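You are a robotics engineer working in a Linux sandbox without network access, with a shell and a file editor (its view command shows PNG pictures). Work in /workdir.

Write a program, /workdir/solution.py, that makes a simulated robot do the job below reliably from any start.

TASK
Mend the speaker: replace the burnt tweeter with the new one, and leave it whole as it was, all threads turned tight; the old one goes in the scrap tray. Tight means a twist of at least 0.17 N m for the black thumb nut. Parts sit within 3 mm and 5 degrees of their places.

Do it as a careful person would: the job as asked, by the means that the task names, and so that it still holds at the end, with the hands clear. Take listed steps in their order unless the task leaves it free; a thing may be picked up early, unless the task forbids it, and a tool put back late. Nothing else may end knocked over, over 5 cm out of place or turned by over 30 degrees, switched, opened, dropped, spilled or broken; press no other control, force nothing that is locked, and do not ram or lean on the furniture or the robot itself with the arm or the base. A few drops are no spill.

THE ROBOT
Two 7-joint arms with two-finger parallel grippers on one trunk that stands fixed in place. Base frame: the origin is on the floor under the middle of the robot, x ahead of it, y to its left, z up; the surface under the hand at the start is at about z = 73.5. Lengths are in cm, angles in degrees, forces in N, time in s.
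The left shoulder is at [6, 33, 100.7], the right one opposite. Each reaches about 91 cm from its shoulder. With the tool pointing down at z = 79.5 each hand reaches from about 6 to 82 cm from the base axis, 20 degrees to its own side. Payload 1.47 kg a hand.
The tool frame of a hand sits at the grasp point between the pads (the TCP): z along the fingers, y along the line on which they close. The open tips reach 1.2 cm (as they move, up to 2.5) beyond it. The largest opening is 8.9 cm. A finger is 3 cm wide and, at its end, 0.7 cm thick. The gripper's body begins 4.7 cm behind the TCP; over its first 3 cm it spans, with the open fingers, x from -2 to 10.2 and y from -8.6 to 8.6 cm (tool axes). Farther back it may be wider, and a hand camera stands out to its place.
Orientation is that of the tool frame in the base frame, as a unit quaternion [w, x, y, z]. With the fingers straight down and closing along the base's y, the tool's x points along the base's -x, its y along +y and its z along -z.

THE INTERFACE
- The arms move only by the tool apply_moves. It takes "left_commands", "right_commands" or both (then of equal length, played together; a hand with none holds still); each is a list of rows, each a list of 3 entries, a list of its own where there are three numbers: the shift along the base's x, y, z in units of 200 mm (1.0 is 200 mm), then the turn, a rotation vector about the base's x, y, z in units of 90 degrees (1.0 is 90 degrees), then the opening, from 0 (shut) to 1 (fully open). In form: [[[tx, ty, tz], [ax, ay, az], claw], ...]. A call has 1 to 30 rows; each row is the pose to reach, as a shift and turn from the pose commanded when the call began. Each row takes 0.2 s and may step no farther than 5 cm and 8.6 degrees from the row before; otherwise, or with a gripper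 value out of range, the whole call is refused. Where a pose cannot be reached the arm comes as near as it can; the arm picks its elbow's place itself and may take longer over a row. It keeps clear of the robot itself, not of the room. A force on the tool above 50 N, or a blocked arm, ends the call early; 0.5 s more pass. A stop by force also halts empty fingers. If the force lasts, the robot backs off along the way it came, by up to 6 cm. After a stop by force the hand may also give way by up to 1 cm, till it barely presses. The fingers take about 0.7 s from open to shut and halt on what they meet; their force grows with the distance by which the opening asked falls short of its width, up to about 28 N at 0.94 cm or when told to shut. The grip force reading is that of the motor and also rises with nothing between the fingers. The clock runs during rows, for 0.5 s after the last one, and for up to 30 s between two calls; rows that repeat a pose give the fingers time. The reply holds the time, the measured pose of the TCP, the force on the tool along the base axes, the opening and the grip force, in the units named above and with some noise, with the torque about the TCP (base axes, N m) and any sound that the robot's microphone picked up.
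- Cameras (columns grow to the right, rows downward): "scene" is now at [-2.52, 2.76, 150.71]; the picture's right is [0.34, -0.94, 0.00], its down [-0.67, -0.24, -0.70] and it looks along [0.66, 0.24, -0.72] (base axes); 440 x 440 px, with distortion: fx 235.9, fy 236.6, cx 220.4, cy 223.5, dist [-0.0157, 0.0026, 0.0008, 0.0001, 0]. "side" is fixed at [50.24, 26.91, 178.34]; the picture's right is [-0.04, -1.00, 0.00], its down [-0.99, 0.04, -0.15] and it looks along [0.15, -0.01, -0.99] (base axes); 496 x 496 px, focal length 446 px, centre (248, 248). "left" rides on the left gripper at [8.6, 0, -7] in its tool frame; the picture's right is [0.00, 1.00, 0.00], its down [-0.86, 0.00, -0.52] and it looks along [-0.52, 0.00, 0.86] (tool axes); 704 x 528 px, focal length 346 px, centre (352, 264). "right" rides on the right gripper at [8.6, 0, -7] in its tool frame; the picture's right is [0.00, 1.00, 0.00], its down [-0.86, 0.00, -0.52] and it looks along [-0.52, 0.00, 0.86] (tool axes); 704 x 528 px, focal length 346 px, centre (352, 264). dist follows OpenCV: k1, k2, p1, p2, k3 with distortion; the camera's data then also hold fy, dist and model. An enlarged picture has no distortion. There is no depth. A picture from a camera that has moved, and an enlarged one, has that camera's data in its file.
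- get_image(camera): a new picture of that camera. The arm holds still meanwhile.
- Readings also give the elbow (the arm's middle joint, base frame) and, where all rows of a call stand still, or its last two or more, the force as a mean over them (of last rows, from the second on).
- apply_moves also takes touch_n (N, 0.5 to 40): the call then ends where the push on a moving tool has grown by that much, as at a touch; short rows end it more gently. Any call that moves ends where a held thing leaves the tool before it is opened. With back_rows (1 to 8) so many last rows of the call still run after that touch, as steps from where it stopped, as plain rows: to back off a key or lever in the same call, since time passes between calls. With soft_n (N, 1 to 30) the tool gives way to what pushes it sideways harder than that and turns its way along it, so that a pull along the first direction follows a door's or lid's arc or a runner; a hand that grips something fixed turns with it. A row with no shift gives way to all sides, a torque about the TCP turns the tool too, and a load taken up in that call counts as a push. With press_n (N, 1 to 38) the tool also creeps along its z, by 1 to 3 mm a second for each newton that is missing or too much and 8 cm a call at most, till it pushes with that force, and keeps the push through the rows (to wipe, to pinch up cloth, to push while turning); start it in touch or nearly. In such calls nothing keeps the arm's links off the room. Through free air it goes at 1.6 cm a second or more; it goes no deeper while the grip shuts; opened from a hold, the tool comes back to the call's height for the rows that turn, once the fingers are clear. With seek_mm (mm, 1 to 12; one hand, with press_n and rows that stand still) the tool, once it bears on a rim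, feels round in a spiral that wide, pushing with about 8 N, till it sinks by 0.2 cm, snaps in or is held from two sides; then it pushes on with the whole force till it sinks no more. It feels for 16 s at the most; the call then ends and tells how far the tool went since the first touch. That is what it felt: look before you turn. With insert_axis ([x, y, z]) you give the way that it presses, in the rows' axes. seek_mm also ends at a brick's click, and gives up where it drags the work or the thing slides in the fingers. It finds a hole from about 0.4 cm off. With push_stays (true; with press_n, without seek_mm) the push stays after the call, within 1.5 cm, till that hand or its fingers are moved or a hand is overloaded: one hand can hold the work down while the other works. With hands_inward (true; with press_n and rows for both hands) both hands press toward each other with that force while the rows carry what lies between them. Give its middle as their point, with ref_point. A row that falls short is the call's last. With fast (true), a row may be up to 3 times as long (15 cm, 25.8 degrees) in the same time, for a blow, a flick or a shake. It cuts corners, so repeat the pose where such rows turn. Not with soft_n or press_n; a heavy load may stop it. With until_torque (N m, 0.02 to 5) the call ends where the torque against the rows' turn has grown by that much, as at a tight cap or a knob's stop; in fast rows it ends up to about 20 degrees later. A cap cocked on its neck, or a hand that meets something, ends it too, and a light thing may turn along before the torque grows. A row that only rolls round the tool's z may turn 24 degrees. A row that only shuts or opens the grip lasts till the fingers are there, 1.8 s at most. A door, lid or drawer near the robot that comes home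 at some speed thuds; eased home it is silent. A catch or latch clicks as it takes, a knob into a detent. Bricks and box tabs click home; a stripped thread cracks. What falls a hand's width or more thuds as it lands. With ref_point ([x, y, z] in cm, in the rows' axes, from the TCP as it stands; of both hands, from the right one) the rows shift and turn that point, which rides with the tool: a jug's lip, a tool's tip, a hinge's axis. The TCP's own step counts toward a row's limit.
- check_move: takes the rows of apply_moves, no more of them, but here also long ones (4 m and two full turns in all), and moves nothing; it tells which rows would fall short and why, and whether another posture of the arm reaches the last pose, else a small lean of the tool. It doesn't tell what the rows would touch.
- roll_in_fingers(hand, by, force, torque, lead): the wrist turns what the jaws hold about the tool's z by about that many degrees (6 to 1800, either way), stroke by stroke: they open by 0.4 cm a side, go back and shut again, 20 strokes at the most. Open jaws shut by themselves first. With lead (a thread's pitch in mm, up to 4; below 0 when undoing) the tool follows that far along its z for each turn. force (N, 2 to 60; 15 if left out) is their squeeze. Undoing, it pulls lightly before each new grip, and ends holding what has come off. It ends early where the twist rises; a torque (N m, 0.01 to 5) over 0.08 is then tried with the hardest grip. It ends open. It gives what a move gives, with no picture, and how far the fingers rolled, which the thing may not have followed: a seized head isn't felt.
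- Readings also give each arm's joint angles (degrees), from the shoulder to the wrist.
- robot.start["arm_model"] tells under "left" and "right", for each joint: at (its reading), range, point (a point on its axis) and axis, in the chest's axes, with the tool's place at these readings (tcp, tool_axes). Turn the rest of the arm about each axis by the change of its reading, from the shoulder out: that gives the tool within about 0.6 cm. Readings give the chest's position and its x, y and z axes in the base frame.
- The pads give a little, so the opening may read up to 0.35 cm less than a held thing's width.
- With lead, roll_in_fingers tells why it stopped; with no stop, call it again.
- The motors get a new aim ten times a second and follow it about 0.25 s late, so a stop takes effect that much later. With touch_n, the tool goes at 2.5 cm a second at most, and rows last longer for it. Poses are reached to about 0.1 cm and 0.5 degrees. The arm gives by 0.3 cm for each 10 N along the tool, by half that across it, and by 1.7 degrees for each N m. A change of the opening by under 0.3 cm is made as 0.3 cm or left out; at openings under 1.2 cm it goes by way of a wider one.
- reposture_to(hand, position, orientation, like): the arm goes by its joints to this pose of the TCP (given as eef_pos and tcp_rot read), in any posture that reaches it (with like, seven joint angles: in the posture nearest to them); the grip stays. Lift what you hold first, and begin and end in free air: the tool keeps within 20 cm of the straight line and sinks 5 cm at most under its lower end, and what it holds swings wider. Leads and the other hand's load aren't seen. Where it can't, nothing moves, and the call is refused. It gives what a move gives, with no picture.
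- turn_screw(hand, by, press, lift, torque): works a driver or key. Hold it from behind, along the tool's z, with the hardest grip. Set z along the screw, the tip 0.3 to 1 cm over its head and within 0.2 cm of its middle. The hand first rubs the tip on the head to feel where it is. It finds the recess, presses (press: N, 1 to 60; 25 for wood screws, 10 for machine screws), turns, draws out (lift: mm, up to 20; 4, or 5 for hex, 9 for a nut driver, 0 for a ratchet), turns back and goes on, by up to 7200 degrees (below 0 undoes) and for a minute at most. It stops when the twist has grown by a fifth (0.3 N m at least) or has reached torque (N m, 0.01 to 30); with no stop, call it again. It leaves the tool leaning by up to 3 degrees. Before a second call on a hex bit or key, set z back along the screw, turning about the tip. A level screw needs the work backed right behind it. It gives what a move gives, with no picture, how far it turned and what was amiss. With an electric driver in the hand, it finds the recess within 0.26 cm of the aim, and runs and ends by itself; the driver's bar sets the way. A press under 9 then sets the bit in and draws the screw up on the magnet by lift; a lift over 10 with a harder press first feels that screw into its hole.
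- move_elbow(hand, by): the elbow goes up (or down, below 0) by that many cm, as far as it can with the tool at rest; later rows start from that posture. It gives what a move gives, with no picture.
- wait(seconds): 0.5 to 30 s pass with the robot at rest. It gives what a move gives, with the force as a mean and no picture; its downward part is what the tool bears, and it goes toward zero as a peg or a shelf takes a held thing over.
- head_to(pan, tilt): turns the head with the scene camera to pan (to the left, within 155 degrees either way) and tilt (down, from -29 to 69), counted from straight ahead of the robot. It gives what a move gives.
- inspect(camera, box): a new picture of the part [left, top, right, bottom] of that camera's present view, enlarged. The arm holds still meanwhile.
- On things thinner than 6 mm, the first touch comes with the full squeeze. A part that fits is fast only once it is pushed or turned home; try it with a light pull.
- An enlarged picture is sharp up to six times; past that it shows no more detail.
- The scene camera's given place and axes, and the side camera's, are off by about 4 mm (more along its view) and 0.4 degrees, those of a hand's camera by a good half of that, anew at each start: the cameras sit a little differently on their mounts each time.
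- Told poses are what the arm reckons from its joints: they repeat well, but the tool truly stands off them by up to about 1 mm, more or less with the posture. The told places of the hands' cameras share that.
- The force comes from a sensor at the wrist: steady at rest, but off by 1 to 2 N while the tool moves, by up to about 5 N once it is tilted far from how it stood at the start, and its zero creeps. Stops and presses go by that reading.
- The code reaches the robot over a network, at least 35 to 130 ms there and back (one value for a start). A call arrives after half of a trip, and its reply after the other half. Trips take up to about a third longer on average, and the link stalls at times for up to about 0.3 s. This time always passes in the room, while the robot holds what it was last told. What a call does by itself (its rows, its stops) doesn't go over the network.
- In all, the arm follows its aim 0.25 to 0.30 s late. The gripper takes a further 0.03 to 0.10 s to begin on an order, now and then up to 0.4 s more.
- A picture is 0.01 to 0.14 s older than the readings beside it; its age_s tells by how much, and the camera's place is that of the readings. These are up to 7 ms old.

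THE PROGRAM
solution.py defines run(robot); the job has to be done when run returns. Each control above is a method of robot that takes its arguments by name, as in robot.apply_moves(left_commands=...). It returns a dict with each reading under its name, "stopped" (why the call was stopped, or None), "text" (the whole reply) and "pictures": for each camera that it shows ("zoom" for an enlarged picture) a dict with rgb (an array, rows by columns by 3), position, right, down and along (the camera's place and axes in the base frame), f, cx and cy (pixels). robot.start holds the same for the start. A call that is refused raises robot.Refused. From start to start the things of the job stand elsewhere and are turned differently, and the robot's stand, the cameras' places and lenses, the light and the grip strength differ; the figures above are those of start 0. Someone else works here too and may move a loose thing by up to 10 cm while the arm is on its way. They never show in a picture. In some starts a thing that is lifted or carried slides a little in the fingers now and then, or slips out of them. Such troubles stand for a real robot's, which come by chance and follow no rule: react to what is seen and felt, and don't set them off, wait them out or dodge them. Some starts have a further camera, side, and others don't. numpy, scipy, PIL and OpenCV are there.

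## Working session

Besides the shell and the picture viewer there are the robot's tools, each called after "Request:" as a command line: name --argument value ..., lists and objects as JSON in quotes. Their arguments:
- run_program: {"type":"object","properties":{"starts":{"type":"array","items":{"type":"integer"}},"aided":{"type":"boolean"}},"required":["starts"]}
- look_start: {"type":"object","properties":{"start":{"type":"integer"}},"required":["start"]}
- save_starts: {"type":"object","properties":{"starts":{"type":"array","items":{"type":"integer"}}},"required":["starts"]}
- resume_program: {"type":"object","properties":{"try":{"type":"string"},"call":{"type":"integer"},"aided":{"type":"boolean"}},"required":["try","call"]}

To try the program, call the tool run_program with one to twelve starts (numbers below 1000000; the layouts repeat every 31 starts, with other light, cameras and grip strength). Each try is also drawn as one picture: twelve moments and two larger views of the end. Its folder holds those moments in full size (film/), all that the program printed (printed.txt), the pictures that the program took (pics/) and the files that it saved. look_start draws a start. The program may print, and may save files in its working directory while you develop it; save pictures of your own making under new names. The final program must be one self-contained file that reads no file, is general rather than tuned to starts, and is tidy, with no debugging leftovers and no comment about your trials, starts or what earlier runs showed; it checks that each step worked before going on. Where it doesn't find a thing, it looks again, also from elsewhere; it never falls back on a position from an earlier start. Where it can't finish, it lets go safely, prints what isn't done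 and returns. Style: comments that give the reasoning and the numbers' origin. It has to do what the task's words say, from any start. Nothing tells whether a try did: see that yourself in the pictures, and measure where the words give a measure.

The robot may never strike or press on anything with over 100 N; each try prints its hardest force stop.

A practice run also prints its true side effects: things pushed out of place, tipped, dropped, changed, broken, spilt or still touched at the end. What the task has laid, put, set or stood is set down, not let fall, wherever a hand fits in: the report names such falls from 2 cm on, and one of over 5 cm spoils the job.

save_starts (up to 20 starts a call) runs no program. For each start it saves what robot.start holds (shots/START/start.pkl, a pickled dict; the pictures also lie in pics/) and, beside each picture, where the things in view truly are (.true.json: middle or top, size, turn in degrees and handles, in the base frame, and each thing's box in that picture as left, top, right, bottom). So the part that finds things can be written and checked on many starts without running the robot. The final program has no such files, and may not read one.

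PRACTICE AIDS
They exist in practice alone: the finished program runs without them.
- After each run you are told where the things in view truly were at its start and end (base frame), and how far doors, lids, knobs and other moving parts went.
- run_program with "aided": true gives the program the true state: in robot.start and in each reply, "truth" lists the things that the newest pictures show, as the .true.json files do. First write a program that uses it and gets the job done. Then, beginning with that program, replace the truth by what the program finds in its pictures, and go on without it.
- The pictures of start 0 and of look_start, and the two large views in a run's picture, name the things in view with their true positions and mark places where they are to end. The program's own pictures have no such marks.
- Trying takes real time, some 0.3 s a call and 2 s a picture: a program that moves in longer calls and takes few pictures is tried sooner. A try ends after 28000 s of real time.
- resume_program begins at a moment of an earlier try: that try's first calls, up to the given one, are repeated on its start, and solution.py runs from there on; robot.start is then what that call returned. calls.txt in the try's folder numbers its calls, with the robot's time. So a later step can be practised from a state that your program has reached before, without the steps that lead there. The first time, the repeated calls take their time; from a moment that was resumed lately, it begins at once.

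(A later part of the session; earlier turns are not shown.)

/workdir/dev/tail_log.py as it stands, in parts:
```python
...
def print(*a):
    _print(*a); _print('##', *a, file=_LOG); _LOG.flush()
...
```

```bash
cd /workdir && cat dev/p4_arm.py; cat dev/tail_log.py; cat dev/x_tight.py
```

```text
# ----------------------------------------------------------------------------------------------
# Moving
# ----------------------------------------------------------------------------------------------

# From the arm's model: the wrist's centre lies 24.7 cm behind the TCP and 7.6 cm aside, and at
# most 64.9 cm from the shoulder. Short of that by 0.7 cm the arm still follows well.
WRIST_BACK, WRIST_ASIDE, LONGEST_STRETCH = 24.7, 7.6, 64.2
FULL_OPENING = 8.88
CAMERA = np.array([8.6, 0, -7])  # in the tool frame
STILL = (0, 0, 0)


class Setback(Exception):
    """Something didn't go as planned; the step is then begun anew from what is seen."""


def hand_pose(position, facing, tilt=0.0):
    """Fingers down, the camera on the side facing; tilt swings the fingers toward that side."""
    return upright(position, facing) @ pose(turn=(180, 0, 0)) @ pose(turn=(0, tilt, 0))


def tip_length(width):
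    """How far the finger tips reach beyond the TCP; they swing on links, so it varies."""
    return np.interp(width, [0, 2.4, 4.4, 6.2, FULL_OPENING], [2.41, 2.51, 2.36, 2.06, 1.22])


def finger_hulls(width):
    """The corners of each finger's blade and of its links, in the tool frame."""
    tip, inner = tip_length(width), width / 2
    hulls = []
    for side in (-1, 1):
        hulls.append(box_corners((-1.55, side * inner, tip - 4.6), (1.55, side * (inner + 1), tip)))
        hulls.append(np.vstack([
            box_corners((-1.8, side * (inner + 0.3), tip - 3), (1.8, side * (inner + 1.4), -4.7)),
            box_corners((-2, side * max(inner - 1.2, 1), -4.7), (2, side * (inner + 3.8), -4.7))]))
    return hulls


def hand_points(width):
    """Points all over the underside of the fingers and of the gripper's body."""
    tip, inner = tip_length(width), width / 2
    profile = [(0, tip), (0.7, tip), (0.9, tip - 1.5), (1.4, tip - 3), (2.6, -3), (3.8, -4.5)]
    fingers = [(x, side * (inner + y), z) for x in np.linspace(-1.5, 1.5, 5)
               for side in (-1, 1) for y, z in profile]
    body = level_grid((-2, -8.6), (10.3, 8.7), 1.22, -4.7).reshape(-1, 3)
    return np.vstack([fingers, body])


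class Arm:
    """One arm, moved to poses in the base frame.

    Rows count from the commanded pose, which isn't told, so it is tracked here as aim.
    """

    def __init__(self, robot, side):
        self.robot, self.side = robot, side
        self.shoulder = np.array([6, 33 if side == "left" else -33, 100.7])
        self.reading = robot.start
        self.aim, self.rests = self.pose, 0
        self.claw = 1.0
        self.mount, self.offsets = np.eye(4), []
        self.load = self.held = None  # the part in the fingers, and its pose in the tool frame

    def __getitem__(self, quantity):
        return self.reading[f"{self.side}_{quantity}"]

    @property
    def pose(self):
        w, *xyz = self["tcp_rot"]
        return pose(self["eef_pos"], Rotation.from_quat([*xyz, w]).as_rotvec(degrees=True))

    def bearing(self, point):
        """The facing at which the wrist's last joint is in the middle of its range."""
        return heading(np.subtract(point[:2], self.shoulder[:2]))

    def twist(self, hand):
        return wrap(yaw_of(hand) - self.bearing(hand[:3, 3]))

    def reaches(self, hand):
        to_wrist = apply(hand, (0, 0, -WRIST_BACK)) - self.shoulder
        along = to_wrist @ hand[:3, 2]
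        aside = np.linalg.norm(to_wrist - along * hand[:3, 2])
        return np.hypot(along, aside - WRIST_ASIDE) <= LONGEST_STRETCH

    def within_reach(self, hand):
        """The pose, drawn toward the shoulder as far as it has to be."""
        inward = upright(STILL, self.bearing(hand[:3, 3]))[:3, 0] * -0.2
        while not self.reaches(hand) and gap(hand[:3, 3], self.shoulder) > 30:
            hand = shifted(hand, inward)
        return hand

    def vantage(self, point, height):
        """A pose that has the camera that high over a point, with the fingers out of its way."""
        hand = hand_pose(STILL, self.bearing(point), 20)
        return self.within_reach(shifted(hand, np.add(point, (0, 0, height)) - apply(hand, CAMERA)))

    def unfold(self, hand):
        """Goes to the pose by the joints, elbow up and the wrist's joints in mid range."""
        x, y, z, w = Rotation.from_matrix(hand[:3, :3]).as_quat().tolist()
        swing = self.bearing(hand[:3, 3]) * (-1 if self.side == "left" else 1)
        self.reading = self.robot.reposture_to(
            hand=self.side, position=hand[:3, 3].tolist(), orientation=[w, x, y, z],
            like=[swing, 10, 0, 80, 0, 70, 0])
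        self.aim, self.rests = self.pose, 0

    def play(self, rows, **options):
        """Runs rows of (shift, turn, claw), counted from the aim. False if they were cut short."""
        commands = [[(np.array(shift) / 20).tolist(), (np.array(turn) / 90).tolist(), claw]
                    for shift, turn, claw in rows]
        self.reading = self.robot.apply_moves(**{f"{self.side}_commands": commands}, **options)
        shift, turn, self.claw = rows[-1]
        if self.reading["stopped"]:
            self.aim, self.rests = self.pose, 0
        else:
            self.aim = pose(self.aim[:3, 3] + shift, turn) @ shifted(self.aim, -self.aim[:3, 3])
        if self.load:
            self.load.at = self.pose @ self.held
            if self["width"] < 0.4 * self.load.width:
                lost, self.load = self.load, None
                raise Setback(f"the {lost.name} slipped out of the fingers")
        return not self.reading["stopped"]

    def follow(self, target, step, **options):
        """Goes straight to the target, step cm a row. False if it was stopped on the way."""
        start = self.aim
        # The wrist turns the way round that doesn't pass the ends of its range.
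        swing = self.twist(target) - self.twist(start)
        swing += wrap(self.bearing(target[:3, 3]) - self.bearing(start[:3, 3]))
        lean = turn_of(upright(STILL, -swing) @ target @ inverse(start))
        shift = target[:3, 3] - start[:3, 3]
        count = int(max(np.linalg.norm(shift) / step, (abs(swing) + np.linalg.norm(lean)) / 8)) + 1
        path = [pose(start[:3, 3] + t * shift, (0, 0, t * swing)) @ pose(turn=t * lean)
                @ shifted(start, -start[:3, 3]) for t in [*np.arange(1, count + 1) / count, 1.0]]
        for first in range(0, len(path), 22):  # 22 rows turn by less than half a turn
            rows = [(p[:3, 3] - self.aim[:3, 3], turn_of(p @ inverse(self.aim)), self.claw)
                    for p in path[first:first + 22]]
            if not self.play(rows, **options):
                return False
        return True

    def move(self, target, step=4.0):
        """A move through free air, after which the reading tells where the aim truly is."""
        for _ in range(3):
            if not self.follow(target, step):
                raise Setback(f"the {self.side} arm was stopped on its way")
            # The arm comes to rest up to 0.05 cm off its aim, so readings are averaged in.
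            error = self.pose @ inverse(self.aim)
            miss = self.pose[:3, 3] - self.aim[:3, 3]
            self.rests += 1
            there = np.linalg.norm(miss) < 0.4 and np.linalg.norm(turn_of(error)) < 1.5
            share = max(1 / self.rests, 0.25) if there else 1.0
            self.aim = (pose(self.aim[:3, 3] + share * miss, share * turn_of(error))
                        @ shifted(self.aim, -self.aim[:3, 3]))
            if there:
                return
        raise Setback(f"the {self.side} arm doesn't get to where it should")

    def rise(self, by, step=2.0):
        self.move(self.within_reach(shifted(self.aim, (0, 0, by))), step)

    def set_claw(self, claw):
        self.play([(STILL, STILL, claw)])

    def release(self):
        part, self.load = self.load, None
        self.set_claw(part.claw)

    def look(self):
        picture = self.robot.get_image(camera=self.side)["pictures"][self.side]
        # The camera's told place stands off the told pose of the tool by a steady 1 or 2 mm.
        self.offsets.append(picture["position"] - apply(self.pose, CAMERA))
        return self.view(picture)

    def look_closely(self, view, points):
        """An enlarged view of the points. It is exposed anew, which brings out black parts."""
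        pixels = view.project(points)
        size = np.array(view.clear.shape[::-1])
        low = np.clip(pixels.min(0) - 20, 0, size - 60)
        high = np.clip(pixels.max(0) + 20, low + 60, size)
        box = np.r_[low, high].astype(int).tolist()
        picture = self.robot.inspect(camera=self.side, box=box)["pictures"]["zoom"]
        # Twice the camera's own scale is sharp enough, and shrinking evens out the grain.
        return self.view(picture, max(1, picture["f"] / view.focal[0] / 2))

    def view(self, picture, shrink=1.0):
        view = View(picture, np.mean(self.offsets, 0), self.mount, shrink)
        for hull in finger_hulls(self["width"]):
            view.hide(apply(self.pose, hull))
        return view




# ---- development log
np.set_printoptions(precision=2, suppress=True, linewidth=200)
_run = run
_LOG = open('log.txt', 'w')
_print = print
def print(*a):
    _print(*a); _print('##', *a, file=_LOG); _LOG.flush()
def log(*a):
    _print(*a, file=_LOG); _LOG.flush()
class _Rob:
    def __init__(s, r): s.r = r; s.start = r.start; s.Refused = r.Refused; s.n = 0; s.truth = []; s.k = 0; s.last = r.start
    def __getattr__(s, name):
        def f(**kw):
            import inspect as I, pickle
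            s.n += 1
            r = getattr(s.r, name)(**kw)
            who = '<'.join(x.function for x in I.stack(0)[1:7] if x.function not in ('play', '<lambda>', 'run', '<module>', 'f'))
            if name in ('get_image', 'inspect'):
                s.truth = r.get('truth', []); s.k += 1
                pic = dict(list(r['pictures'].values())[0]); pic['jpg'] = cv2.imencode('.png', np.asarray(pic.pop('rgb')))[1]
                pickle.dump(dict(pic=pic, truth=s.truth, last={k: v for k, v in s.last.items() if k != 'pictures'}, cam=kw['camera'], tag=who), open(f'q{s.n:04d}.pkl', 'wb'))
                log(s.n, name, who)
            else:
                s.last = r
                h = kw.get('hand') or ('left' if 'left_commands' in kw else 'right')
                extra = [l[:150] for l in r['text'].split('\n') if not l.startswith(('left_', 'right_', 'chest', 'head', 'clock')) and 'joints allow' not in l]
                w, *xyz = r[h + '_tcp_rot']; m = Rotation.from_quat([*xyz, w]).as_matrix()
                log(s.n, f"t{r['clock']}", who, h[0], r[h + '_eef_pos'], f"f{heading(m[:,0]):.1f} l{np.degrees(np.arccos(min(1,-m[2,2]))):.1f}", 'F', r[h + '_contact_force'], 'T', r[h + '_ft_torque'][2], 'w', r[h + '_width'], 'g', r[h + '_grip_force'], *extra)
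            return r
        return f
_see, _fit, _cal, _hold = Bench.see, fit, calibrate, Bench.check_hold
_fits = []
def fit(*a, **k):
    r = _fit(*a, **k); _fits.append(round(r[1], 2)); return r
def see(self, view, thing, near, radius):
    _fits.clear(); r = _see(self, view, thing, near, radius)
    key = {'face plate': 'aluminium face plate', 'speaker': 'aluminium face plate', 'near nut': 'black thumb nut', 'far nut': 'black thumb nut'}.get(thing.name, thing.name)
    tr = [(t['centre'], t['yaw'], t['tilt']) for t in self.left.robot.truth if t['name'] == key and 'centre' in t]
    log('    see', thing.name, radius, r, *((thing.place, round(yaw_of(thing.at), 1)) if r else ()), sorted(_fits)[::-1][:4], 'TRUE', tr)
    return r
def calibrate(*a):
    r = _cal(*a); log('    cal', r[0][:3, 3], turn_of(r[0]), r[1][:3, 3], yaw_of(r[1]), r[2])
    import pickle; pickle.dump(r, open('cal.pkl', 'wb')); return r
def check_hold(self, arm):
    _fits.clear()
    try: return _hold(self, arm)
    finally: log('    held', arm.held[:3, 3], arm.held[:3, 2], _fits)
Bench.see, Bench.check_hold = see, check_hold
def run(robot):
    _run(_Rob(robot))
_roll = Repair.roll
def roll(self, by, claw, **o):
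    r = _roll(self, by, claw, **o)
    if by == -8 or (by < 0 and claw == 0 and not r):
        t = self.left.robot.r.get_image(camera='left').get('truth', [])
        log('    nuts', [(x['centre'], x['yaw']) for x in t if 'nut' in x['name']])
    return r
Repair.roll = roll
```

```bash
cd /workdir && wc dev/p5_job.py && head -n 330 dev/p5_job.py
```

```text
  622  3375 30360 dev/p5_job.py
# ----------------------------------------------------------------------------------------------
# The work bench: finding, picking up and setting down
# ----------------------------------------------------------------------------------------------

CLEAR_Z = SPEAKER_Z + 3.8  # 1 cm over the nuts, which are the highest things in reach
SURE = 0.62  # share of edge points met; things in plain view get 0.8 or more, chance under 0.6
# Points over which a hand camera looks for things, and how high above the table.
LOOKOUTS = [("left", 66, 20, 52), ("left", 64, 52, 42), ("left", 64, -2, 40),
            ("right", 68, -18, 44), ("left", 72, 32, 32), ("right", 62, -35, 40)]


class Bench:
    def __init__(self, robot):
        self.left, self.right = Arm(robot, "left"), Arm(robot, "right")
        self.table, self.speaker, self.tray = Table(), make_speaker(), make_tray()
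        self.plate = make_plate()
        self.nuts = [make_nut("near nut"), make_nut("far nut")]
        self.burnt = make_tweeter("burnt tweeter", lambda red, green, blue: red > 0.95 * blue)
        self.new = make_tweeter("new tweeter", lambda red, green, blue: blue > 1.7 * red)
        self.parts = [self.plate, *self.nuts, self.burnt, self.new]

    def lying(self, *but):
        """The things whose place is known and that are in no hand."""
        but += (self.left.load, self.right.load)
        return [thing for thing in (self.speaker, self.tray, *self.parts)
                if thing.at is not None and thing not in but]

    def is_on_speaker(self, thing):
        return thing in self.parts and self.speaker.covers(thing.place)

    def rest_height(self, thing, point):
        """The height of the thing's origin when it stands upright at that point."""
        if thing not in self.parts:
            return TABLE_Z - thing.low[2]
        if thing in self.nuts and self.plate in self.lying() and self.plate.covers(point):
            return self.plate.place[2] + self.plate.high[2]
        if thing in (self.burnt, self.new) and gap(point, self.speaker.place) < 0.6:
            return SPEAKER_Z
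        if self.speaker.covers(point):
            return SPEAKER_Z - thing.low[2]
        return (TRAY_Z if self.tray.covers(point) else TABLE_Z) - thing.low[2]

    def see(self, view, thing, near, radius):
        """Looks for the upright thing within radius of near, and notes its pose if it is there."""
        yaws = np.arange(0, max(thing.period, 1), 4)
        if thing.period and radius < 3:
            yaws = yaw_of(thing.at) + np.arange(-8, 9, 2)
        elif thing is self.speaker and thing.at is not None:
            # Where its ends are out of view, it also fits turned end for end about the woofer.
            yaws = yaw_of(thing.at) + np.arange(-80, 81, 4)
        ground = level_grid(np.subtract(near[:2], radius), np.add(near[:2], radius + 0.01),
                            radius / 6, 0).reshape(-1, 3)
        ground = [*ground, *(other.place for other in self.lying()
                             if gap(other.place, near) < 1.5 * radius)]
        best, most = None, 0
        for z in {round(self.rest_height(thing, point), 1) for point in ground}:
            # The search is as coarse as about a fortieth of the thing's size.
            guesses = [(guess, thing.size / 40) for guess in search(view, thing, z, near, radius, yaws)]
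            if thing.at is not None and abs(thing.place[2] - z) < 0.1:
                guesses.append((upright((*thing.place[:2], z), yaw_of(thing.at)), 0))
            for guess, slack in guesses:
                at, share, met = fit(view, thing.edges, guess,
                                     SLIDE_AND_TURN if thing.period else SLIDE, slack)
                if thing is self.speaker and share > 0.35:
                    # On a thing this big, the 1 mm by which the hand's told pose is off shows.
                    loose = fit(view, thing.edges, at, ANY)
                    if abs(loose[0][2, 3] - z) < 0.6 and lean_of(loose[0]) < 1.5:
                        at, share, met = upright((*loose[0][:2, 3], z), yaw_of(loose[0])), *loose[1:]
                twin = thing in self.nuts and any(
                    gap(nut.place, at[:3, 3]) < 1.5 for nut in self.lying(thing) if nut in self.nuts)
                if (share > SURE and met > most and not twin and has_its_colour(view, thing, at)
                        and abs(self.rest_height(thing, at[:3, 3]) - z) < 0.1):
                    best, most = at, met
        if best is None:
            return False
        if thing.at is not None and thing.period == 180:
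            # Of its two like ends, take each to be the one that was there before.
            before = yaw_of(thing.at)
            best = upright(best[:3, 3], before + wrap(yaw_of(best) - before, 180))
        self.note(thing, best)
        return True

    def note(self, thing, at):
        if thing is self.speaker and thing.at is not None:
            for part in self.lying(thing):
                if self.is_on_speaker(part):
                    part.at = at @ inverse(thing.at) @ part.at
        thing.at = at

    def see_again(self, view, thing):
        """Looks where the thing was, then as far round it as someone may have moved it."""
        return any(self.see(view, thing, thing.place, radius) for radius in (1.5, 13))

    def look_out(self, side, x, y, height):
        arm = self.left if side == "left" else self.right
        self.make_way_for(arm)
        self.travel(arm, arm.vantage((x, y, TABLE_Z), height))
        return arm.look()

    def hunt(self, thing):
        """Looks for a thing that isn't where it was, first round there, then all over the table."""
        lookouts = list(LOOKOUTS)
        if thing.at is not None:
            x, y, _ = thing.place
            lookouts = [("left", x, y + aside, 30) for aside in (0, 10, -10)] + lookouts
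        for side, x, y, height in lookouts:
            view = self.look_out(side, x, y, height)
            if thing is not self.speaker:
                self.see_again(view, self.speaker)
            if self.see(view, thing, (x, y), 0.8 * height):
                return
        raise Setback(f"the {thing.name} is nowhere to be seen")

    def make_way_for(self, arm):
        """Draws the other arm back to its own side."""
        other = self.right if arm is self.left else self.left
        away = hand_pose((44, 1.2 * other.shoulder[1], 106), 0, 10)
        if gap(other.aim[:3, 3], away[:3, 3]) > 3:
            self.travel(other, away)

    def travel(self, arm, target):
        """Goes up, across and down, so that the hand and its load pass over everything."""
        low = hand_points(arm["width"])
        if arm.load:
            low = np.vstack([low, arm.load.corners(arm.held)])
        for end in (arm.aim, target):
            lack = CLEAR_Z - apply(end, low)[:, 2].min()
            if lack > 0.3 and gap(arm.aim[:3, 3], target[:3, 3]) > 1:
                arm.move(arm.within_reach(shifted(end, (0, 0, lack))), 3.0)
        arm.move(target, 3.0 if arm.load else 4.5)

    def crowding(self, hand, part):
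        """Grows as the opened hand comes within 2 cm of other things; 100 or more if it touches."""
        points = apply(hand, hand_points(part.claw * FULL_OPENING))
        gaps = [thing.distance(points).min() for thing in self.lying(part)]
        gaps = np.array([*gaps, points[:, 2].min() - TABLE_Z])
        return (np.maximum(2 - gaps, 0) ** 2).sum() + 100 * (gaps < 0.1).sum()

    def choose_grip(self, part, at=None):
        """The arm and the hand's pose with the most room, and with no more tilt than reach asks."""
        at = part.at if at is None else at
        options = []
        for arm, tilt in itertools.product((self.left, self.right), range(0, 41, 10)):
            for turn in range(0, 360, part.period or 15):
                # The hand tilts about the middle of the pads' hold, 2.05 cm beyond the TCP.
                hand = at @ hand_pose((0, 0, part.grip - 2.05), turn, tilt) @ pose((0, 0, -2.05))
                twist = abs(arm.twist(hand))
                if twist <= 100 and arm.reaches(shifted(hand, (0, 0, 2))):
                    cost = twist / 100 + tilt / 4 + 2 * (tilt > 0) + 6 * (arm is self.right)
                    options.append((cost + self.crowding(hand, part), arm, hand))
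        if not options or min(option[0] for option in options) >= 100:
            raise Setback(f"no hand gets at the {part.name}")
        return min(options, key=lambda option: option[0])[1:]

    def approach(self, part):
        """Brings open fingers round the part, looking twice on the way, as it may be moved."""
        for _ in range(5):
            arm, grip = self.choose_grip(part)
            self.make_way_for(arm)
            arm.set_claw(part.claw)
            for back in (10, 3.5):
                self.travel(arm, arm.within_reach(grip @ pose((0, 0, -back))))
                view = arm.look()
                if self.is_on_speaker(part):
                    self.see_again(view, self.speaker)
                before = grip @ pose((0, 0, 2.05))
                if not self.see_again(view, part):
                    self.hunt(part)
                    break
                if gap(before[:3, 3], part.place) > 1.5:
                    break
                arm, grip = self.choose_grip(part)
            else:
                return arm, grip
        raise Setback(f"the {part.name} doesn't stay where it is seen")

    def close_on(self, arm, part, grip):
        arm.move(arm.within_reach(grip @ pose((0, 0, -3))))
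        if not arm.follow(grip, 0.5, touch_n=6):
            raise Setback(f"the fingers met something on the way to the {part.name}")
        arm.set_claw(0.0)
        if not -0.45 < arm["width"] - part.width < 0.25:
            arm.set_claw(part.claw)
            raise Setback(f"the fingers didn't close on the {part.name}")

    def pick_up(self, part):
        """Returns the arm that then holds the part, lifted clear of what it stood on or in."""
        for arm in (self.left, self.right):
            if arm.load is part:
                return arm
        arm, grip = self.approach(part)
        self.close_on(arm, part, grip)
        arm.load, arm.held = part, inverse(arm.pose) @ part.at
        if not arm.follow(shifted(arm.aim, (0, 0, 2.6)), 0.5, touch_n=12):
            arm.follow(grip, 0.5)
            arm.release()
            raise Setback(f"the {part.name} doesn't come free")
        return arm

    def check_hold(self, arm):
        """Measures how the part sits in the fingers. Returns a view of what lies round it."""
        part, view = arm.load, arm.look()
        expected = arm.pose @ arm.held
        close = arm.look_closely(view, part.corners(expected)) if part in self.nuts else view
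        free = ANY if part.period else ANY_BUT_TURN
        starts = [expected] + [shifted(expected, at[:3, 3] - expected[:3, 3]) for at in search(
            close, part, expected[2, 3], expected[:3, 3], 1.5, [yaw_of(expected)], 2)]
        best, most = None, 0
        # Between two flat pads a part can slide, and turn about the line on which they close.
        for turn in (0, 12, -12, 25, -25):
            for start in starts:
                start = pose(start[:3, 3], turn * arm.pose[:3, 1]) @ shifted(start, -start[:3, 3])
                at, share, met = fit(close, part.edges, start, free, 0.2)
                if share > SURE and met > most:
                    best, most, sure = at, met, share > 0.75
            if best is not None and sure:
                break
        if best is None:
            raise Setback(f"the {part.name} can't be made out in the fingers")
        part.at, arm.held = best, inverse(arm.pose) @ best
        view.hide(part.corners(best))
        return view

    def hand_for(self, arm, point, facing):
        """The hand's pose that has the held part upright at the point."""
        hand = inverse(arm.held)
        return upright(point, facing - yaw_of(hand)) @ hand

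    def lower(self, arm, hand, above):
        """Lowers the part till it bears, slowly from above on. Returns how high it stays."""
        arm.move(shifted(hand, (0, 0, max(above, arm.aim[2, 3] - hand[2, 3]))), 2.0)
        if (arm.follow(shifted(hand, (0, 0, above)), 0.5, touch_n=6)
                and arm.follow(shifted(hand, (0, 0, -0.7)), 0.15, touch_n=4)):
            raise Setback(f"nothing bears the {arm.load.name}")
        return arm.pose[2, 3] - hand[2, 3]

    def free_spot(self, arm):
        """The hand's pose at the nearest bare place for its load that the left hand gets at."""
        part = arm.load
        size = np.hypot(*part.high[:2]) if part.period else part.high[0]
        room = self.table.room() - size
        for thing in self.lying(part):
            room = np.minimum(room, thing.level_distance(self.table.grid) - size)
        points, room = self.table.grid[room > 1], room[room > 1]
        from_left = np.linalg.norm(points[:, :2] - self.left.shoulder[:2], axis=1)
        cost = (np.linalg.norm(points[:, :2] - part.place[:2], axis=1)
                + 8 * np.maximum(4.5 - room, 0) + 6 * np.maximum(from_left - 66, 0))
        for point in points[np.argsort(cost)] - (0, 0, part.low[2]):
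            hand = self.hand_for(arm, point, arm.bearing(point))
            if arm.reaches(shifted(hand, (0, 0, 11))) and self.crowding(hand, part) < 3.5:
                return hand
        raise Setback(f"there is no bare place for the {part.name}")

    def set_aside(self, arm):
        """Stands the held part on the table, after seeing that nothing was moved to that place."""
        part = arm.load
        for _ in range(4):
            hand = self.free_spot(arm)
            point = (hand @ arm.held)[:3, 3]
            self.travel(arm, shifted(hand, (0, 0, 9)))
            view = self.check_hold(arm)
            for thing in self.lying():
                if thing.level_distance(point) < 10 + part.size and not self.is_on_speaker(thing):
                    self.see_again(view, thing)
            if min(thing.level_distance(point) for thing in self.lying()) > part.size:
                break
        if self.lower(arm, self.hand_for(arm, point, arm.bearing(point)), 0.8) > 0.6:
            self.table.avoid(point)
            raise Setback(f"something lies where the {part.name} was to go")
        arm.release()
        part.at = upright(point, yaw_of(part.at))
        arm.rise(5)
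        if not self.see(arm.look(), part, point, 2.5):
            raise Setback(f"the {part.name} doesn't stand where it was put")


# ----------------------------------------------------------------------------------------------
# The job
# ----------------------------------------------------------------------------------------------

STROKE = 240  # degrees a grip, half to either side of the middle of the wrist's range
NUT_SEAT = 1.4  # a nut's foot over the speaker's face when it bears on the plate
NUT_START = 2.0  # and when its thread just takes


class Repair(Bench):
    def __init__(self, robot):
        super().__init__(robot)
        self.home = None  # where the speaker stood, if it had to be drawn nearer
        self.threaded = set(self.nuts)

    def stud(self, nut, height):
        side = 1 if abs(wrap(yaw_of(self.speaker.at))) < 90 else -1
        side *= 1 if nut is self.nuts[1] else -1
        return apply(self.speaker.at, (side * STUD_X, 0, height))

    def survey(self):
        self.right.unfold(hand_pose((44, -39.6, 106), 0, 10))
        self.left.unfold(self.left.vantage((*LOOKOUTS[0][1:3], TABLE_Z), LOOKOUTS[0][3]))
        for lookout in LOOKOUTS[:2]:
            view = self.look_out(*lookout)
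            for thing in (self.speaker, self.tray, self.new):
                if thing.at is None and self.speaker.at is not None or thing is self.speaker:
                    self.see(view, thing, lookout[1:3], 42)
            if self.speaker.at is not None:
                self.table.update(view, self.speaker)
        for thing in (self.speaker, self.tray, self.new):
            if thing.at is None:
                self.hunt(thing)

    def study_speaker(self):
        """Calibrates the left camera on the speaker, and sees that the parts are on it."""
        arm, views, poses = self.left, [], []
        edges = np.vstack([self.speaker.edges, self.plate.edges])
        arm.set_claw(1.0)
        # Views from one spot alone couldn't tell a turned camera from a turned speaker.
        for twist, along, height in ((0, -11, 13), (-90, -4, 12), (0, 3, 15), (90, 0, 12), (0, 0, 8)):
            point = apply(self.speaker.at, (0, along, height))
            hand = hand_pose(point, arm.bearing(point) + twist)
            self.travel(arm, arm.within_reach(hand))
            view = arm.look()
            if not self.see_again(view, self.speaker):
                self.hunt(self.speaker)
                raise Setback("the speaker isn't where it was")
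            views.append(view)
            poses.append(fit(view, edges, self.speaker.at, ANY, 0.4)[0])
        mount, at, misfit_left = calibrate(views, edges, poses)
        if misfit_left > 0.5:
            raise Setback("the views of the speaker don't agree")
        arm.mount, self.speaker.at = mount, at
```

```bash
cd /workdir && tail -n +331 dev/p5_job.py
```

```text
        self.plate.at, self.burnt.at = at, upright(at[:3, 3])
        for nut in self.nuts:
            nut.at = upright(self.stud(nut, NUT_SEAT))

    def slide_speaker(self, by):
        """Slides the speaker by its face plate, gripped 2 cm short of the middle for the reach."""
        arm = self.left
        near = (self.stud(self.nuts[0], 0) - self.speaker.place) / STUD_X
        grip = hand_pose(self.speaker.place + 2 * near + (0, 0, self.plate.grip), heading(-near))
        arm.set_claw(self.plate.claw)
        self.travel(arm, arm.within_reach(shifted(grip, (0, 0, 4))))
        before = self.speaker.at
        if not self.see_again(arm.look(), self.speaker):
            self.hunt(self.speaker)
        if gap(before[:3, 3], self.speaker.place) > 0.5:
            raise Setback("the speaker isn't where it was")
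        self.close_on(arm, self.plate, self.speaker.at @ inverse(before) @ grip)
        arm.follow(shifted(arm.aim, by), 0.5, touch_n=30)
        arm.set_claw(self.plate.claw)
        arm.rise(5)
        self.note(self.speaker, shifted(self.speaker.at, by))
        if not self.see_again(arm.look(), self.speaker):
            self.hunt(self.speaker)

    def beyond_reach(self):
        """By how much the far stud is too far off for an upright hand."""
        hand = hand_pose(self.stud(self.nuts[1], NUT_START + 5), 0)
        return gap(hand[:3, 3], self.left.within_reach(hand)[:3, 3])

    def draw_speaker_near(self):
        """Only an upright hand can turn a nut, so the far one must be within its reach."""
        for _ in range(3):
            lack = self.beyond_reach()
            if lack == 0:
                return
            if self.home is None:
                self.home = self.speaker.at
            inward = self.left.bearing(self.stud(self.nuts[1], 0)) + 180

            def way(turn):
                # 1 cm more, as the arm gives by about half of that under the drag.
                return upright(STILL, inward + turn)[:3, 0] * (lack + 1) / np.cos(np.radians(turn))

            def cost(turn):
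                gaps = [self.speaker.level_distance(thing.corners(thing.at) - way(turn)).min()
                        for thing in (self.tray, self.new)]
                return np.linalg.norm(way(turn)) + 10 * max(2 - min(gaps), 0)

            self.slide_speaker(way(min(range(-45, 46, 15), key=cost)))
        raise Setback("the speaker doesn't come near enough")

    def put_speaker_back(self):
        for _ in range(3):
            if self.home is None or gap(self.home[:3, 3], self.speaker.place) < 1:
                return
            self.slide_speaker(self.home[:3, 3] - self.speaker.place)
        raise Setback("the speaker doesn't slide back")

    def roll(self, by, claw, **options):
        """Sets the claw, then rolls the wrist; shut fingers follow the thread's lead."""
        count = int(np.ceil(abs(by) / 24))
        lead = 0 if claw else PITCH / 360
        turns = [0, *np.linspace(by / count, by, count), by]
        return self.left.play([((0, 0, lead * turn), (0, 0, turn), claw) for turn in turns], **options)

    def is_on_thread(self):
        """A light pull: 0.25 cm gives about 4 N against a thread, and none on a free nut."""
        arm = self.left
        before = arm["contact_force"][2]
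        arm.play([((0, 0, 0.3), STILL, 0.0)] * 3)
        holds = arm["contact_force"][2] < min(before, 0) - 1.5 or arm["contact_force"][2] < -3
        if holds:
            arm.play([((0, 0, -0.3), STILL, 0.0)])
        return holds

    def unscrew(self, nut):
        arm, grip = self.approach(nut)
        x, y, _ = self.stud(nut, 0)
        grip = hand_pose((x, y, grip[2, 3]), arm.bearing((x, y)) - STROKE / 2)
        self.close_on(arm, nut, grip)
        for _ in range(16):  # the thread takes about six turns
            self.roll(STROKE, 0.0)
            if not self.is_on_thread():
                break
            self.roll(-STROKE, nut.claw)
        else:
            raise Setback(f"the {nut.name} doesn't come off")
        self.threaded.discard(nut)
        arm.load, arm.held = nut, pose((0, 0, nut.grip), (180, 0, 0))
        if not arm.follow(shifted(arm.aim, (0, 0, 1.2)), 0.3, touch_n=8):
            self.threaded.add(nut)
            arm.release()
            raise Setback(f"the {nut.name} still hangs on its stud")

    def take_off_nut(self, nut):
        if nut in self.threaded:
            self.draw_speaker_near()
            self.unscrew(nut)
        self.set_aside(self.pick_up(nut))

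    def take_off_plate(self):
        self.set_aside(self.pick_up(self.plate))

    def scrap_burnt_tweeter(self):
        arm = self.pick_up(self.burnt)
        for _ in range(3):
            point = self.tray.place + (0, 0, TRAY_Z - TABLE_Z - self.burnt.low[2])
            hand = self.hand_for(arm, point, arm.bearing(point))
            self.travel(arm, arm.within_reach(shifted(hand, (0, 0, 10))))
            if not self.see_again(self.check_hold(arm), self.tray):
                self.set_aside(arm)
                self.hunt(self.tray)
                raise Setback("the scrap tray isn't where it was")
            if gap(point, self.tray.place) < 1:
                break
        if self.lower(arm, self.hand_for(arm, point, arm.bearing(point)), 0.8) > 0.6:
            raise Setback("the burnt tweeter doesn't get down into the tray")
        arm.release()
        arm.rise(7)
        view = arm.look()
        self.see_again(view, self.tray)
        if not (self.see(view, self.burnt, point, 4) and self.tray.covers(self.burnt.place)):
            raise Setback("the burnt tweeter isn't in the tray")

    def line_up(self, part, goal, hover):
        """Brings the part over its place on the speaker, both measured in the same view.

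        goal() gives that place and the hand's facing. Returns the hand's pose with it home.
        """
        arm = self.left
        for _ in range(4):
            hand = self.hand_for(arm, *goal())
            self.travel(arm, arm.within_reach(shifted(hand, (0, 0, hover))))
            if not self.see_again(self.check_hold(arm), self.speaker):
                self.set_aside(arm)
                self.hunt(self.speaker)
                raise Setback("the speaker isn't where it was")
            hand = self.hand_for(arm, *goal())
            # Near its goal the arm's own errors are the same as there, and drop out.
            if gap(hand[:3, 3], arm.aim[:3, 3]) < 0.6:
                return hand
        raise Setback(f"the {part.name} can't be brought over its place")

    def check_seated(self, part):
        """Sees that the part sits well within the 3 mm and 5 degrees that the task allows."""
        self.left.rise(4.5)
        view = self.left.look()
        if not (self.see_again(view, self.speaker) and self.see(view, part, self.speaker.place, 1.5)):
            raise Setback(f"the {part.name} isn't in its place")
        at = fit(view, part.edges, part.at, ANY if part.period else ANY_BUT_TURN)[0]
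        off = inverse(self.speaker.at) @ at
        if (gap(off[:3, 3], STILL) > 0.25 or off[2, 3] > 0.4 or lean_of(off) > 4
                or part.period and abs(wrap(yaw_of(off), 180)) > 3):
            raise Setback(f"the {part.name} sits askew")

    def fit_new_tweeter(self):
        # In its hole the flange lies too low for tilted fingers, so a tweeter that only a tilted
        # hand or the right one reaches is first stood nearer.
        for _ in range(3):
            arm = self.pick_up(self.new)
            if arm is self.left and lean_of(arm.held) > 172:
                break
            self.set_aside(arm)
        else:
            raise Setback("the new tweeter can't be brought within the left hand's reach")

        def goal():
            return self.speaker.place, heading(self.stud(self.nuts[1], 0) - self.speaker.place)

        if self.lower(arm, self.line_up(self.new, goal, 4.8), 2.4) > 0.4:
            raise Setback("the new tweeter doesn't go into its hole")
        arm.release()
        self.check_seated(self.new)

    def fit_plate(self):
        arm = self.pick_up(self.plate)

        def goal():
            along = heading(self.stud(self.nuts[1], 0) - self.speaker.place)
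            return self.speaker.place, along + wrap(yaw_of(inverse(arm.held)), 180)

        if self.lower(arm, self.line_up(self.plate, goal, 3.6), 2.7) > 0.4:
            raise Setback("the face plate doesn't go down over the studs")
        arm.release()
        self.check_seated(self.plate)

    def start_nut(self, nut):
        arm = self.pick_up(nut)

        def goal():
            point = self.stud(nut, NUT_START)
            return point, arm.bearing(point) + 45

        hand = self.line_up(nut, goal, 1.8)
        if self.lower(arm, hand, 0.7) > 0.45:
            raise Setback(f"the {nut.name} doesn't get down on its stud")
        # The first third of a turn goes round the stud, wherever the nut sits in the fingers.
        for _ in range(3):
            about = upright(self.stud(nut, 0))
            arm.follow(about @ upright((0, 0, -0.04), -50) @ inverse(about) @ arm.aim, 1.0)
        if not self.is_on_thread():
            raise Setback(f"the {nut.name} didn't take the thread")
        arm.release()
        self.threaded.add(nut)
        nut.at = upright(self.stud(nut, NUT_START))

    def tighten(self, nut):
        """Turns on in small steps while reading the twist; True if it is tight."""
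        arm, twists = self.left, []
        arm.set_claw(nut.claw)
        point = self.stud(nut, NUT_SEAT + nut.grip)
        arm.move(hand_pose(point, arm.bearing(point) + 45))
        idle = arm["ft_torque"][2]
        for _ in range(9):
            self.roll(-8, 0.0)
            twists.append(arm["ft_torque"][2] - idle)
        arm.set_claw(nut.claw)
        print("twists", np.round(twists, 2))
        # The reading chatters as the pads slip over the knurls, so one high value isn't enough.
        return sorted(twists)[-3] >= TIGHT

    def check_down(self, nut):
        """Seen at a slant, a nut that has jammed short of the plate seems to stand off its stud."""
        arm = self.left
        point = self.stud(nut, NUT_SEAT)
        arm.move(arm.within_reach(hand_pose(point + (0, 0, nut.grip + 4), yaw_of(arm.aim))), 2.0)
        view = arm.look()
        if not (self.see_again(view, self.speaker) and self.see(view, nut, point, 1.5)
                and gap(nut.place, self.stud(nut, 0)) < 0.15):
            raise Setback(f"the {nut.name} isn't down on the face plate")

    def screw_on(self, nut):
        arm = self.left
        if nut not in self.threaded:
            self.draw_speaker_near()
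            self.start_nut(nut)
        arm.set_claw(nut.claw)
        height = nut.place[2] - SPEAKER_Z
        for _ in range(16):
            point = self.stud(nut, height + nut.grip)
            start = hand_pose(point, arm.bearing(point) + STROKE / 2)
            back = arm.twist(start) - arm.twist(arm.aim)
            if gap(arm.aim[:3, 3], point) < 0.5 and back > 24:
                self.roll(back, nut.claw)
            self.travel(arm, start)
            free = self.roll(-STROKE, 0.0, until_torque=0.12)
            height = max(height - PITCH * STROKE / 360, NUT_SEAT)
            nut.at = upright(self.stud(nut, height))
            if not free and self.tighten(nut):
                return self.check_down(nut)
        raise Setback(f"the {nut.name} doesn't get tight")

    def steps(self):
        near, far = self.nuts
        return [("find the speaker, the tray and the new tweeter", self.survey),
                ("measure the speaker", self.study_speaker),
                ("take off the near nut", lambda: self.take_off_nut(near)),
                ("take off the far nut", lambda: self.take_off_nut(far)),
                ("take off the face plate", self.take_off_plate),
                ("put the burnt tweeter in the scrap tray", self.scrap_burnt_tweeter),
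                ("put the new tweeter in", self.fit_new_tweeter),
                ("put the face plate back", self.fit_plate),
                ("screw the far nut tight", lambda: self.screw_on(far)),
                ("screw the near nut tight", lambda: self.screw_on(near)),
                ("slide the speaker back", self.put_speaker_back)]

    def back_off(self):
        """Straight up out of whatever the hands are among, with any load still in them."""
        for arm in (self.left, self.right):
            if not arm.load and arm.claw < 0.4:
                arm.set_claw(0.44)
            if arm.pose[2, 3] < CLEAR_Z + 3:
                arm.rise(4, 1.0)


def run(robot):
    repair = Repair(robot)
    steps = repair.steps()
    for number, (what, step) in enumerate(steps):
        for attempt in range(6):
            try:
                if attempt:
                    repair.back_off()
                step()
                print(f"Done: {what}.")
                break
            except (Setback, robot.Refused) as trouble:
                print(f"Trouble: {trouble}.")
        else:
            print("Not done:", "; ".join(what for what, _ in steps[number:]))
            return
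    repair.left.rise(15, 4.0)
```

```bash
cd /workdir && cat lg.sh la.sh dev/sub.py dev/t1.py; ls; ./lg.sh 013_start8 216 240 200
```

```text
#!/bin/bash
# lg.sh run from to [width]
awk -v a=$2 -v b=$3 '{ if ($1 ~ /^[0-9]+$/) n=$1; if (n>=a && n<=b) print }' runs/$1/log.txt | sed 's/<_run_code//; s/follow<//; s/stopped in row/STOP/; s/(left hand): the force on the tool changed by as much as was asked.*/touch/' | cut -c1-${4:-210}
#!/bin/bash
# la.sh run pattern lines
n=$(grep -n "$2" runs/$1/log.txt | head -1 | cut -d: -f1); n=$((n-${4:-0}))
tail -n +$n runs/$1/log.txt | sed 's/<_run_code//; s/follow<//; s/stopped in row/STOP/; s/(left hand): the force on the tool changed by as much as was asked.*/touch/; s/hardest press.*far: [0-9]*//; s/check_hold<check_hold/check_hold/' | cut -c1-${5:-220} | head -$3
def sub(path, old, new):
    s=open(path).read(); assert s.count(old)==1,(path,old,s.count(old)); open(path,'w').write(s.replace(old,new))
P1,P2,P3,P4,P5=['dev/p1_geom.py','dev/p2_parts.py','dev/p3_vision.py','dev/p4_arm.py','dev/p5_job.py']
import sys,pickle,glob,json,time
exec(open('final.py').read())
np.set_printoptions(precision=3,suppress=True,linewidth=200)
def load(pat):
    d=pickle.load(open(sorted(glob.glob('runs/'+pat+'*'))[0],'rb'))
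    if 'jpg' in d['pic']: d['pic']['rgb']=cv2.imdecode(d['pic'].pop('jpg'),1)
    return d
def rect(v,at,z,hx,hy,res):
    g=level_grid((-hx,-hy),(hx,hy),res,z); return v.sample(v.rgb,v.project(apply(at,g)))
def draw(v,edges,at,size=300,pad=10):
    p=v.project(apply(at,edges[:,:3])); lo=p.min(0)-pad; hi=p.max(0)+pad; s=size/(hi-lo).max()
    im=cv2.warpAffine(v.rgb,np.array([[s,0,-lo[0]*s],[0,s,-lo[1]*s]]),(size,size),flags=cv2.INTER_CUBIC)
    im=np.clip((np.clip(im,0,255)/255)**0.7*255,0,255).astype(np.uint8)
    for q in (p-lo)*s: cv2.circle(im,(int(round(q[0])),int(round(q[1]))),0,(0,255,0),-1)
    return im
def sheet(ims,cols,out='pics/a.png'):
    ims=list(ims)
    while len(ims)%cols: ims.append(ims[0]*0)
    cv2.imwrite(out,np.vstack([np.hstack(ims[i:i+cols]) for i in range(0,len(ims),cols)])[...,::-1])
def tool(d):
    h=d['cam']; q=d['last'][h+'_tcp_rot']; m=np.eye(4); m[:3,:3]=Rotation.from_quat([*q[1:],q[0]]).as_matrix(); m[:3,3]=d['last'][h+'_eef_pos']; return m
class Fake:
    def __init__(s,last): s.start=last
def view_of(d,mount=np.eye(4),off=(0,0,0)):
    v=View(d['pic'],off,mount,max(1,d['pic']['f']/691.2))
    for h in finger_hulls(d['last'][d['cam']+'_width']): v.hide(apply(tool(d),h))
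    return v
def mapim(b,v):
    im=v.sample(v.rgb,v.project(b.table.grid)).astype(np.uint8); m=im.copy(); m[b.table.bare]=(0,200,0)
    return cv2.resize(np.hstack([im,m]).transpose(1,0,2)[::-1,::-1],None,fx=2,fy=2,interpolation=cv2.INTER_NEAREST)
def offs(run,cam='left'):
    import os
    o=[]
    for f in sorted(glob.glob(f'runs/{run}/q*.pkl')):
        d=pickle.load(open(f,'rb'))
        if d['cam']==cam and d['pic']['f']<400: o.append(d['pic']['position']-apply(tool(d),CAMERA))
    return np.mean(o,0)
def mnt(run):
    try: return pickle.load(open(f'runs/{run}/cal.pkl','rb'))[0]
    except FileNotFoundError: return np.eye(4)
def V(run,n,cal=True):
    d=load(f'{run}/q{n:04d}'); return d,view_of(d,mnt(run) if cal and d['cam']=='left' else np.eye(4),offs(run,d['cam']))
def over(v,edges,at,gain=8):
    pts,ac,px,w=match_edges(v,edges,at,4.0); q=v.project(apply(at,pts)); o=((q-px)*ac).sum(1)
    im=v.rgb.astype(np.uint8).copy()
    for p,oo,ww,a in zip(q,o,w,ac):
        c=(0,255,0) if abs(oo)<1 and ww>0.5 else (255,0,255) if ww>0.5 else (255,255,0)
        cv2.circle(im,tuple(np.round(p).astype(int)),1,c,-1); cv2.line(im,tuple(np.round(p).astype(int)),tuple(np.round(p-a*oo*gain).astype(int)),c,1)
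    return im
__pycache__
build.sh
dev
final.py
la.sh
lg.sh
mont.py
pics
reach.py
runs
shots
solution.py
start0
summ.py
216 t410.9 move<travel<line_up<fit_new_tweeter l [54.31, -11.75, 89.14] f-0.1 l0.1 F [-0.2, -0.1, -1.1] T 0.02 w 4.6 g 27.5 hardest press of base, trunk or arm so far: 40 N stops so far: 2
217 t414.7 move<travel<line_up<fit_new_tweeter l [71.79, 20.31, 89.05] f-49.6 l0.1 F [-0.1, 0.2, -0.6] T 0.02 w 4.6 g 27.9 hardest press of base, trunk or arm so far: 40 N stops so far: 2
218 t415.8 move<travel<line_up<fit_new_tweeter l [71.79, 20.27, 88.35] f-49.6 l0.1 F [-0.4, 0.3, -1.1] T 0.02 w 4.6 g 27.8 hardest press of base, trunk or arm so far: 40 N stops so far: 2
219 get_image look<check_hold<check_hold<line_up<fit_new_tweeter
    held [-0.11  0.    2.62] [ 0.01 -0.   -1.  ] [0.8, 0.81, 0.32]
    see speaker 1.5 True [71.78 20.36 81.  ] -49.6 [0.97, 0.97, 0.88, 0.87] TRUE [([64.0, 61.6, 74.2], -64.0, 0)]
220 t417.2 move<lower<fit_new_tweeter l [71.86, 20.34, 88.36] f-49.5 l0.7 F [-0.1, 0.2, -0.9] T 0.02 w 4.6 g 27.9 hardest press of base, trunk or arm so far: 40 N stops so far: 2
221 t419.1 lower<fit_new_tweeter l [71.78, 20.3, 85.97] f-49.5 l0.7 F [-0.3, 0.4, -0.8] T 0.02 w 4.6 g 27.8 hardest press of base, trunk or arm so far: 40 N stops so far: 2
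222 t421.6 lower<fit_new_tweeter l [71.84, 20.35, 85.14] f-49.5 l0.7 F [-0.1, 0.1, -0.8] T 0.02 w 4.6 g 28.4 hardest press of base, trunk or arm so far: 40 N stops so far: 2 STOP 9 touch
## Trouble: the new tweeter doesn't go into its hole.
223 t423.5 move<rise<back_off l [71.86, 20.31, 89.1] f-49.5 l0.7 F [0.0, 0.4, -1.1] T 0.01 w 4.6 g 27.5 hardest press of base, trunk or arm so far: 40 N stops so far: 2
224 t424.6 move<travel<line_up<fit_new_tweeter l [71.76, 20.29, 88.4] f-49.5 l0.7 F [-0.1, 0.0, -1.0] T 0.01 w 4.6 g 27.7 hardest press of base, trunk or arm so far: 40 N stops so far: 2
225 get_image look<check_hold<check_hold<line_up<fit_new_tweeter
    held [-0.11  0.01  2.63] [ 0.01 -0.   -1.  ] [0.79, 0.79, 0.33]
    see speaker 1.5 True [71.77 20.36 81.  ] -49.7 [0.97, 0.93, 0.63, 0.57] TRUE [([64.0, 61.6, 74.2], -64.0, 0)]
226 t426.1 move<lower<fit_new_tweeter l [71.77, 20.29, 88.41] f-49.5 l0.7 F [-0.1, 0.0, -1.0] T 0.01 w 4.6 g 27.3 hardest press of base, trunk or arm so far: 40 N stops so far: 2
227 t428.0 lower<fit_new_tweeter l [71.85, 20.3, 86.01] f-49.5 l0.8 F [-0.4, 0.2, -1.1] T 0.02 w 4.6 g 27.7 hardest press of base, trunk or arm so far: 40 N stops so far: 2
228 t430.6 lower<fit_new_tweeter l [71.85, 20.32, 85.05] f-49.5 l0.8 F [-0.3, 0.5, -0.9] T 0.02 w 4.6 g 28.1 hardest press of base, trunk or arm so far: 40 N stops so far: 2 STOP 10 touch
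## Trouble: the new tweeter doesn't go into its hole.
229 t432.5 move<rise<back_off l [71.86, 20.34, 89.12] f-49.5 l0.7 F [0.0, 0.2, -0.8] T 0.01 w 4.6 g 27.8 hardest press of base, trunk or arm so far: 40 N stops so far: 2
230 t433.6 move<travel<line_up<fit_new_tweeter l [71.79, 20.23, 88.47] f-49.5 l0.7 F [-0.3, 0.1, -1.0] T 0.01 w 4.6 g 28.3 hardest press of base, trunk or arm so far: 40 N stops so far: 2
231 get_image look<check_hold<check_hold<line_up<fit_new_tweeter
    held [-0.13  0.03  2.62] [ 0.01 -0.   -1.  ] [0.79, 0.78, 0.29]
    see speaker 1.5 True [71.75 20.36 81.  ] -49.6 [0.96, 0.91, 0.66, 0.6] TRUE [([64.0, 61.6, 74.2], -64.0, 0)]
232 t435.1 move<lower<fit_new_tweeter l [71.77, 20.36, 88.46] f-49.5 l0.7 F [0.1, 0.0, -1.0] T 0.01 w 4.6 g 27.6 hardest press of base, trunk or arm so far: 40 N stops so far: 2
233 t437.0 lower<fit_new_tweeter l [71.87, 20.33, 85.97] f-50.1 l1.1 F [-0.3, 0.2, -0.9] T 0.02 w 4.6 g 27.1 hardest press of base, trunk or arm so far: 40 N stops so far: 2
234 t439.6 lower<fit_new_tweeter l [71.86, 20.35, 85.16] f-50.1 l1.1 F [-0.4, 0.2, -0.2] T 0.01 w 4.6 g 28.1 hardest press of base, trunk or arm so far: 40 N stops so far: 2 STOP 9 touch
## Trouble: the new tweeter doesn't go into its hole.
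235 t441.5 move<rise<back_off l [71.84, 20.3, 89.1] f-50.1 l1.1 F [-0.3, 0.2, -0.6] T 0.02 w 4.6 g 27.4 hardest press of base, trunk or arm so far: 40 N stops so far: 2
236 t442.6 move<travel<line_up<fit_new_tweeter l [71.85, 20.34, 88.42] f-49.5 l0.8 F [-0.3, -0.1, -1.1] T 0.01 w 4.6 g 27.7 hardest press of base, trunk or arm so far: 40 N stops so far: 2
237 get_image look<check_hold<check_hold<line_up<fit_new_tweeter
    held [-0.11  0.02  2.66] [ 0.02  0.   -1.  ] [0.82, 0.82, 0.3]
    see speaker 1.5 True [71.76 20.35 81.  ] -49.6 [0.95, 0.95, 0.95, 0.94] TRUE [([64.0, 61.6, 74.2], -64.0, 0)]
238 t444.1 move<lower<fit_new_tweeter l [71.85, 20.33, 88.43] f-49.5 l0.8 F [-0.2, 0.2, -1.3] T 0.01 w 4.6 g 27.8 hardest press of base, trunk or arm so far: 40 N stops so far: 2
239 t446.1 lower<fit_new_tweeter l [71.79, 20.31, 86.01] f-49.5 l0.8 F [-0.2, 0.1, -0.6] T 0.02 w 4.6 g 27.4 hardest press of base, trunk or arm so far: 40 N stops so far: 2
240 t451.0 lower<fit_new_tweeter l [71.86, 20.32, 83.56] f-49.5 l0.7 F [-0.3, 0.1, 0.1] T 0.02 w 4.6 g 27.5 hardest press of base, trunk or arm so far: 40 N stops so far: 2 STOP 21 touch
```

```bash
cd /workdir && cp solution.py dev/solution_013.py && cat > solution.py <<'E'
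def show(tag, r):
    print(tag, r['clock'], r['left_eef_pos'], r['left_tcp_rot'], r['left_contact_force'], r['left_width'], r['stopped'], [l[:200] for l in r['text'].split('\n') if not l.startswith(('left_','right_','chest','head','clock'))])
def run(robot):
    show('start', robot.start)
    z=[0,0,0]
    r=robot.apply_moves(left_commands=[[z,z,0.0]]*3, press_n=8, seek_mm=3); show('seek', r)
    r=robot.apply_moves(left_commands=[[z,z,0.0]]*3); show('still', r)
    r=robot.apply_moves(left_commands=[[z,z,0.72]]); show('open', r)
    r=robot.apply_moves(left_commands=[[[0,0,0.1],z,0.72],[[0,0,0.2],z,0.72]]); show('up', r)
    robot.get_image(camera='left')
E
```

```text
(no output)
```

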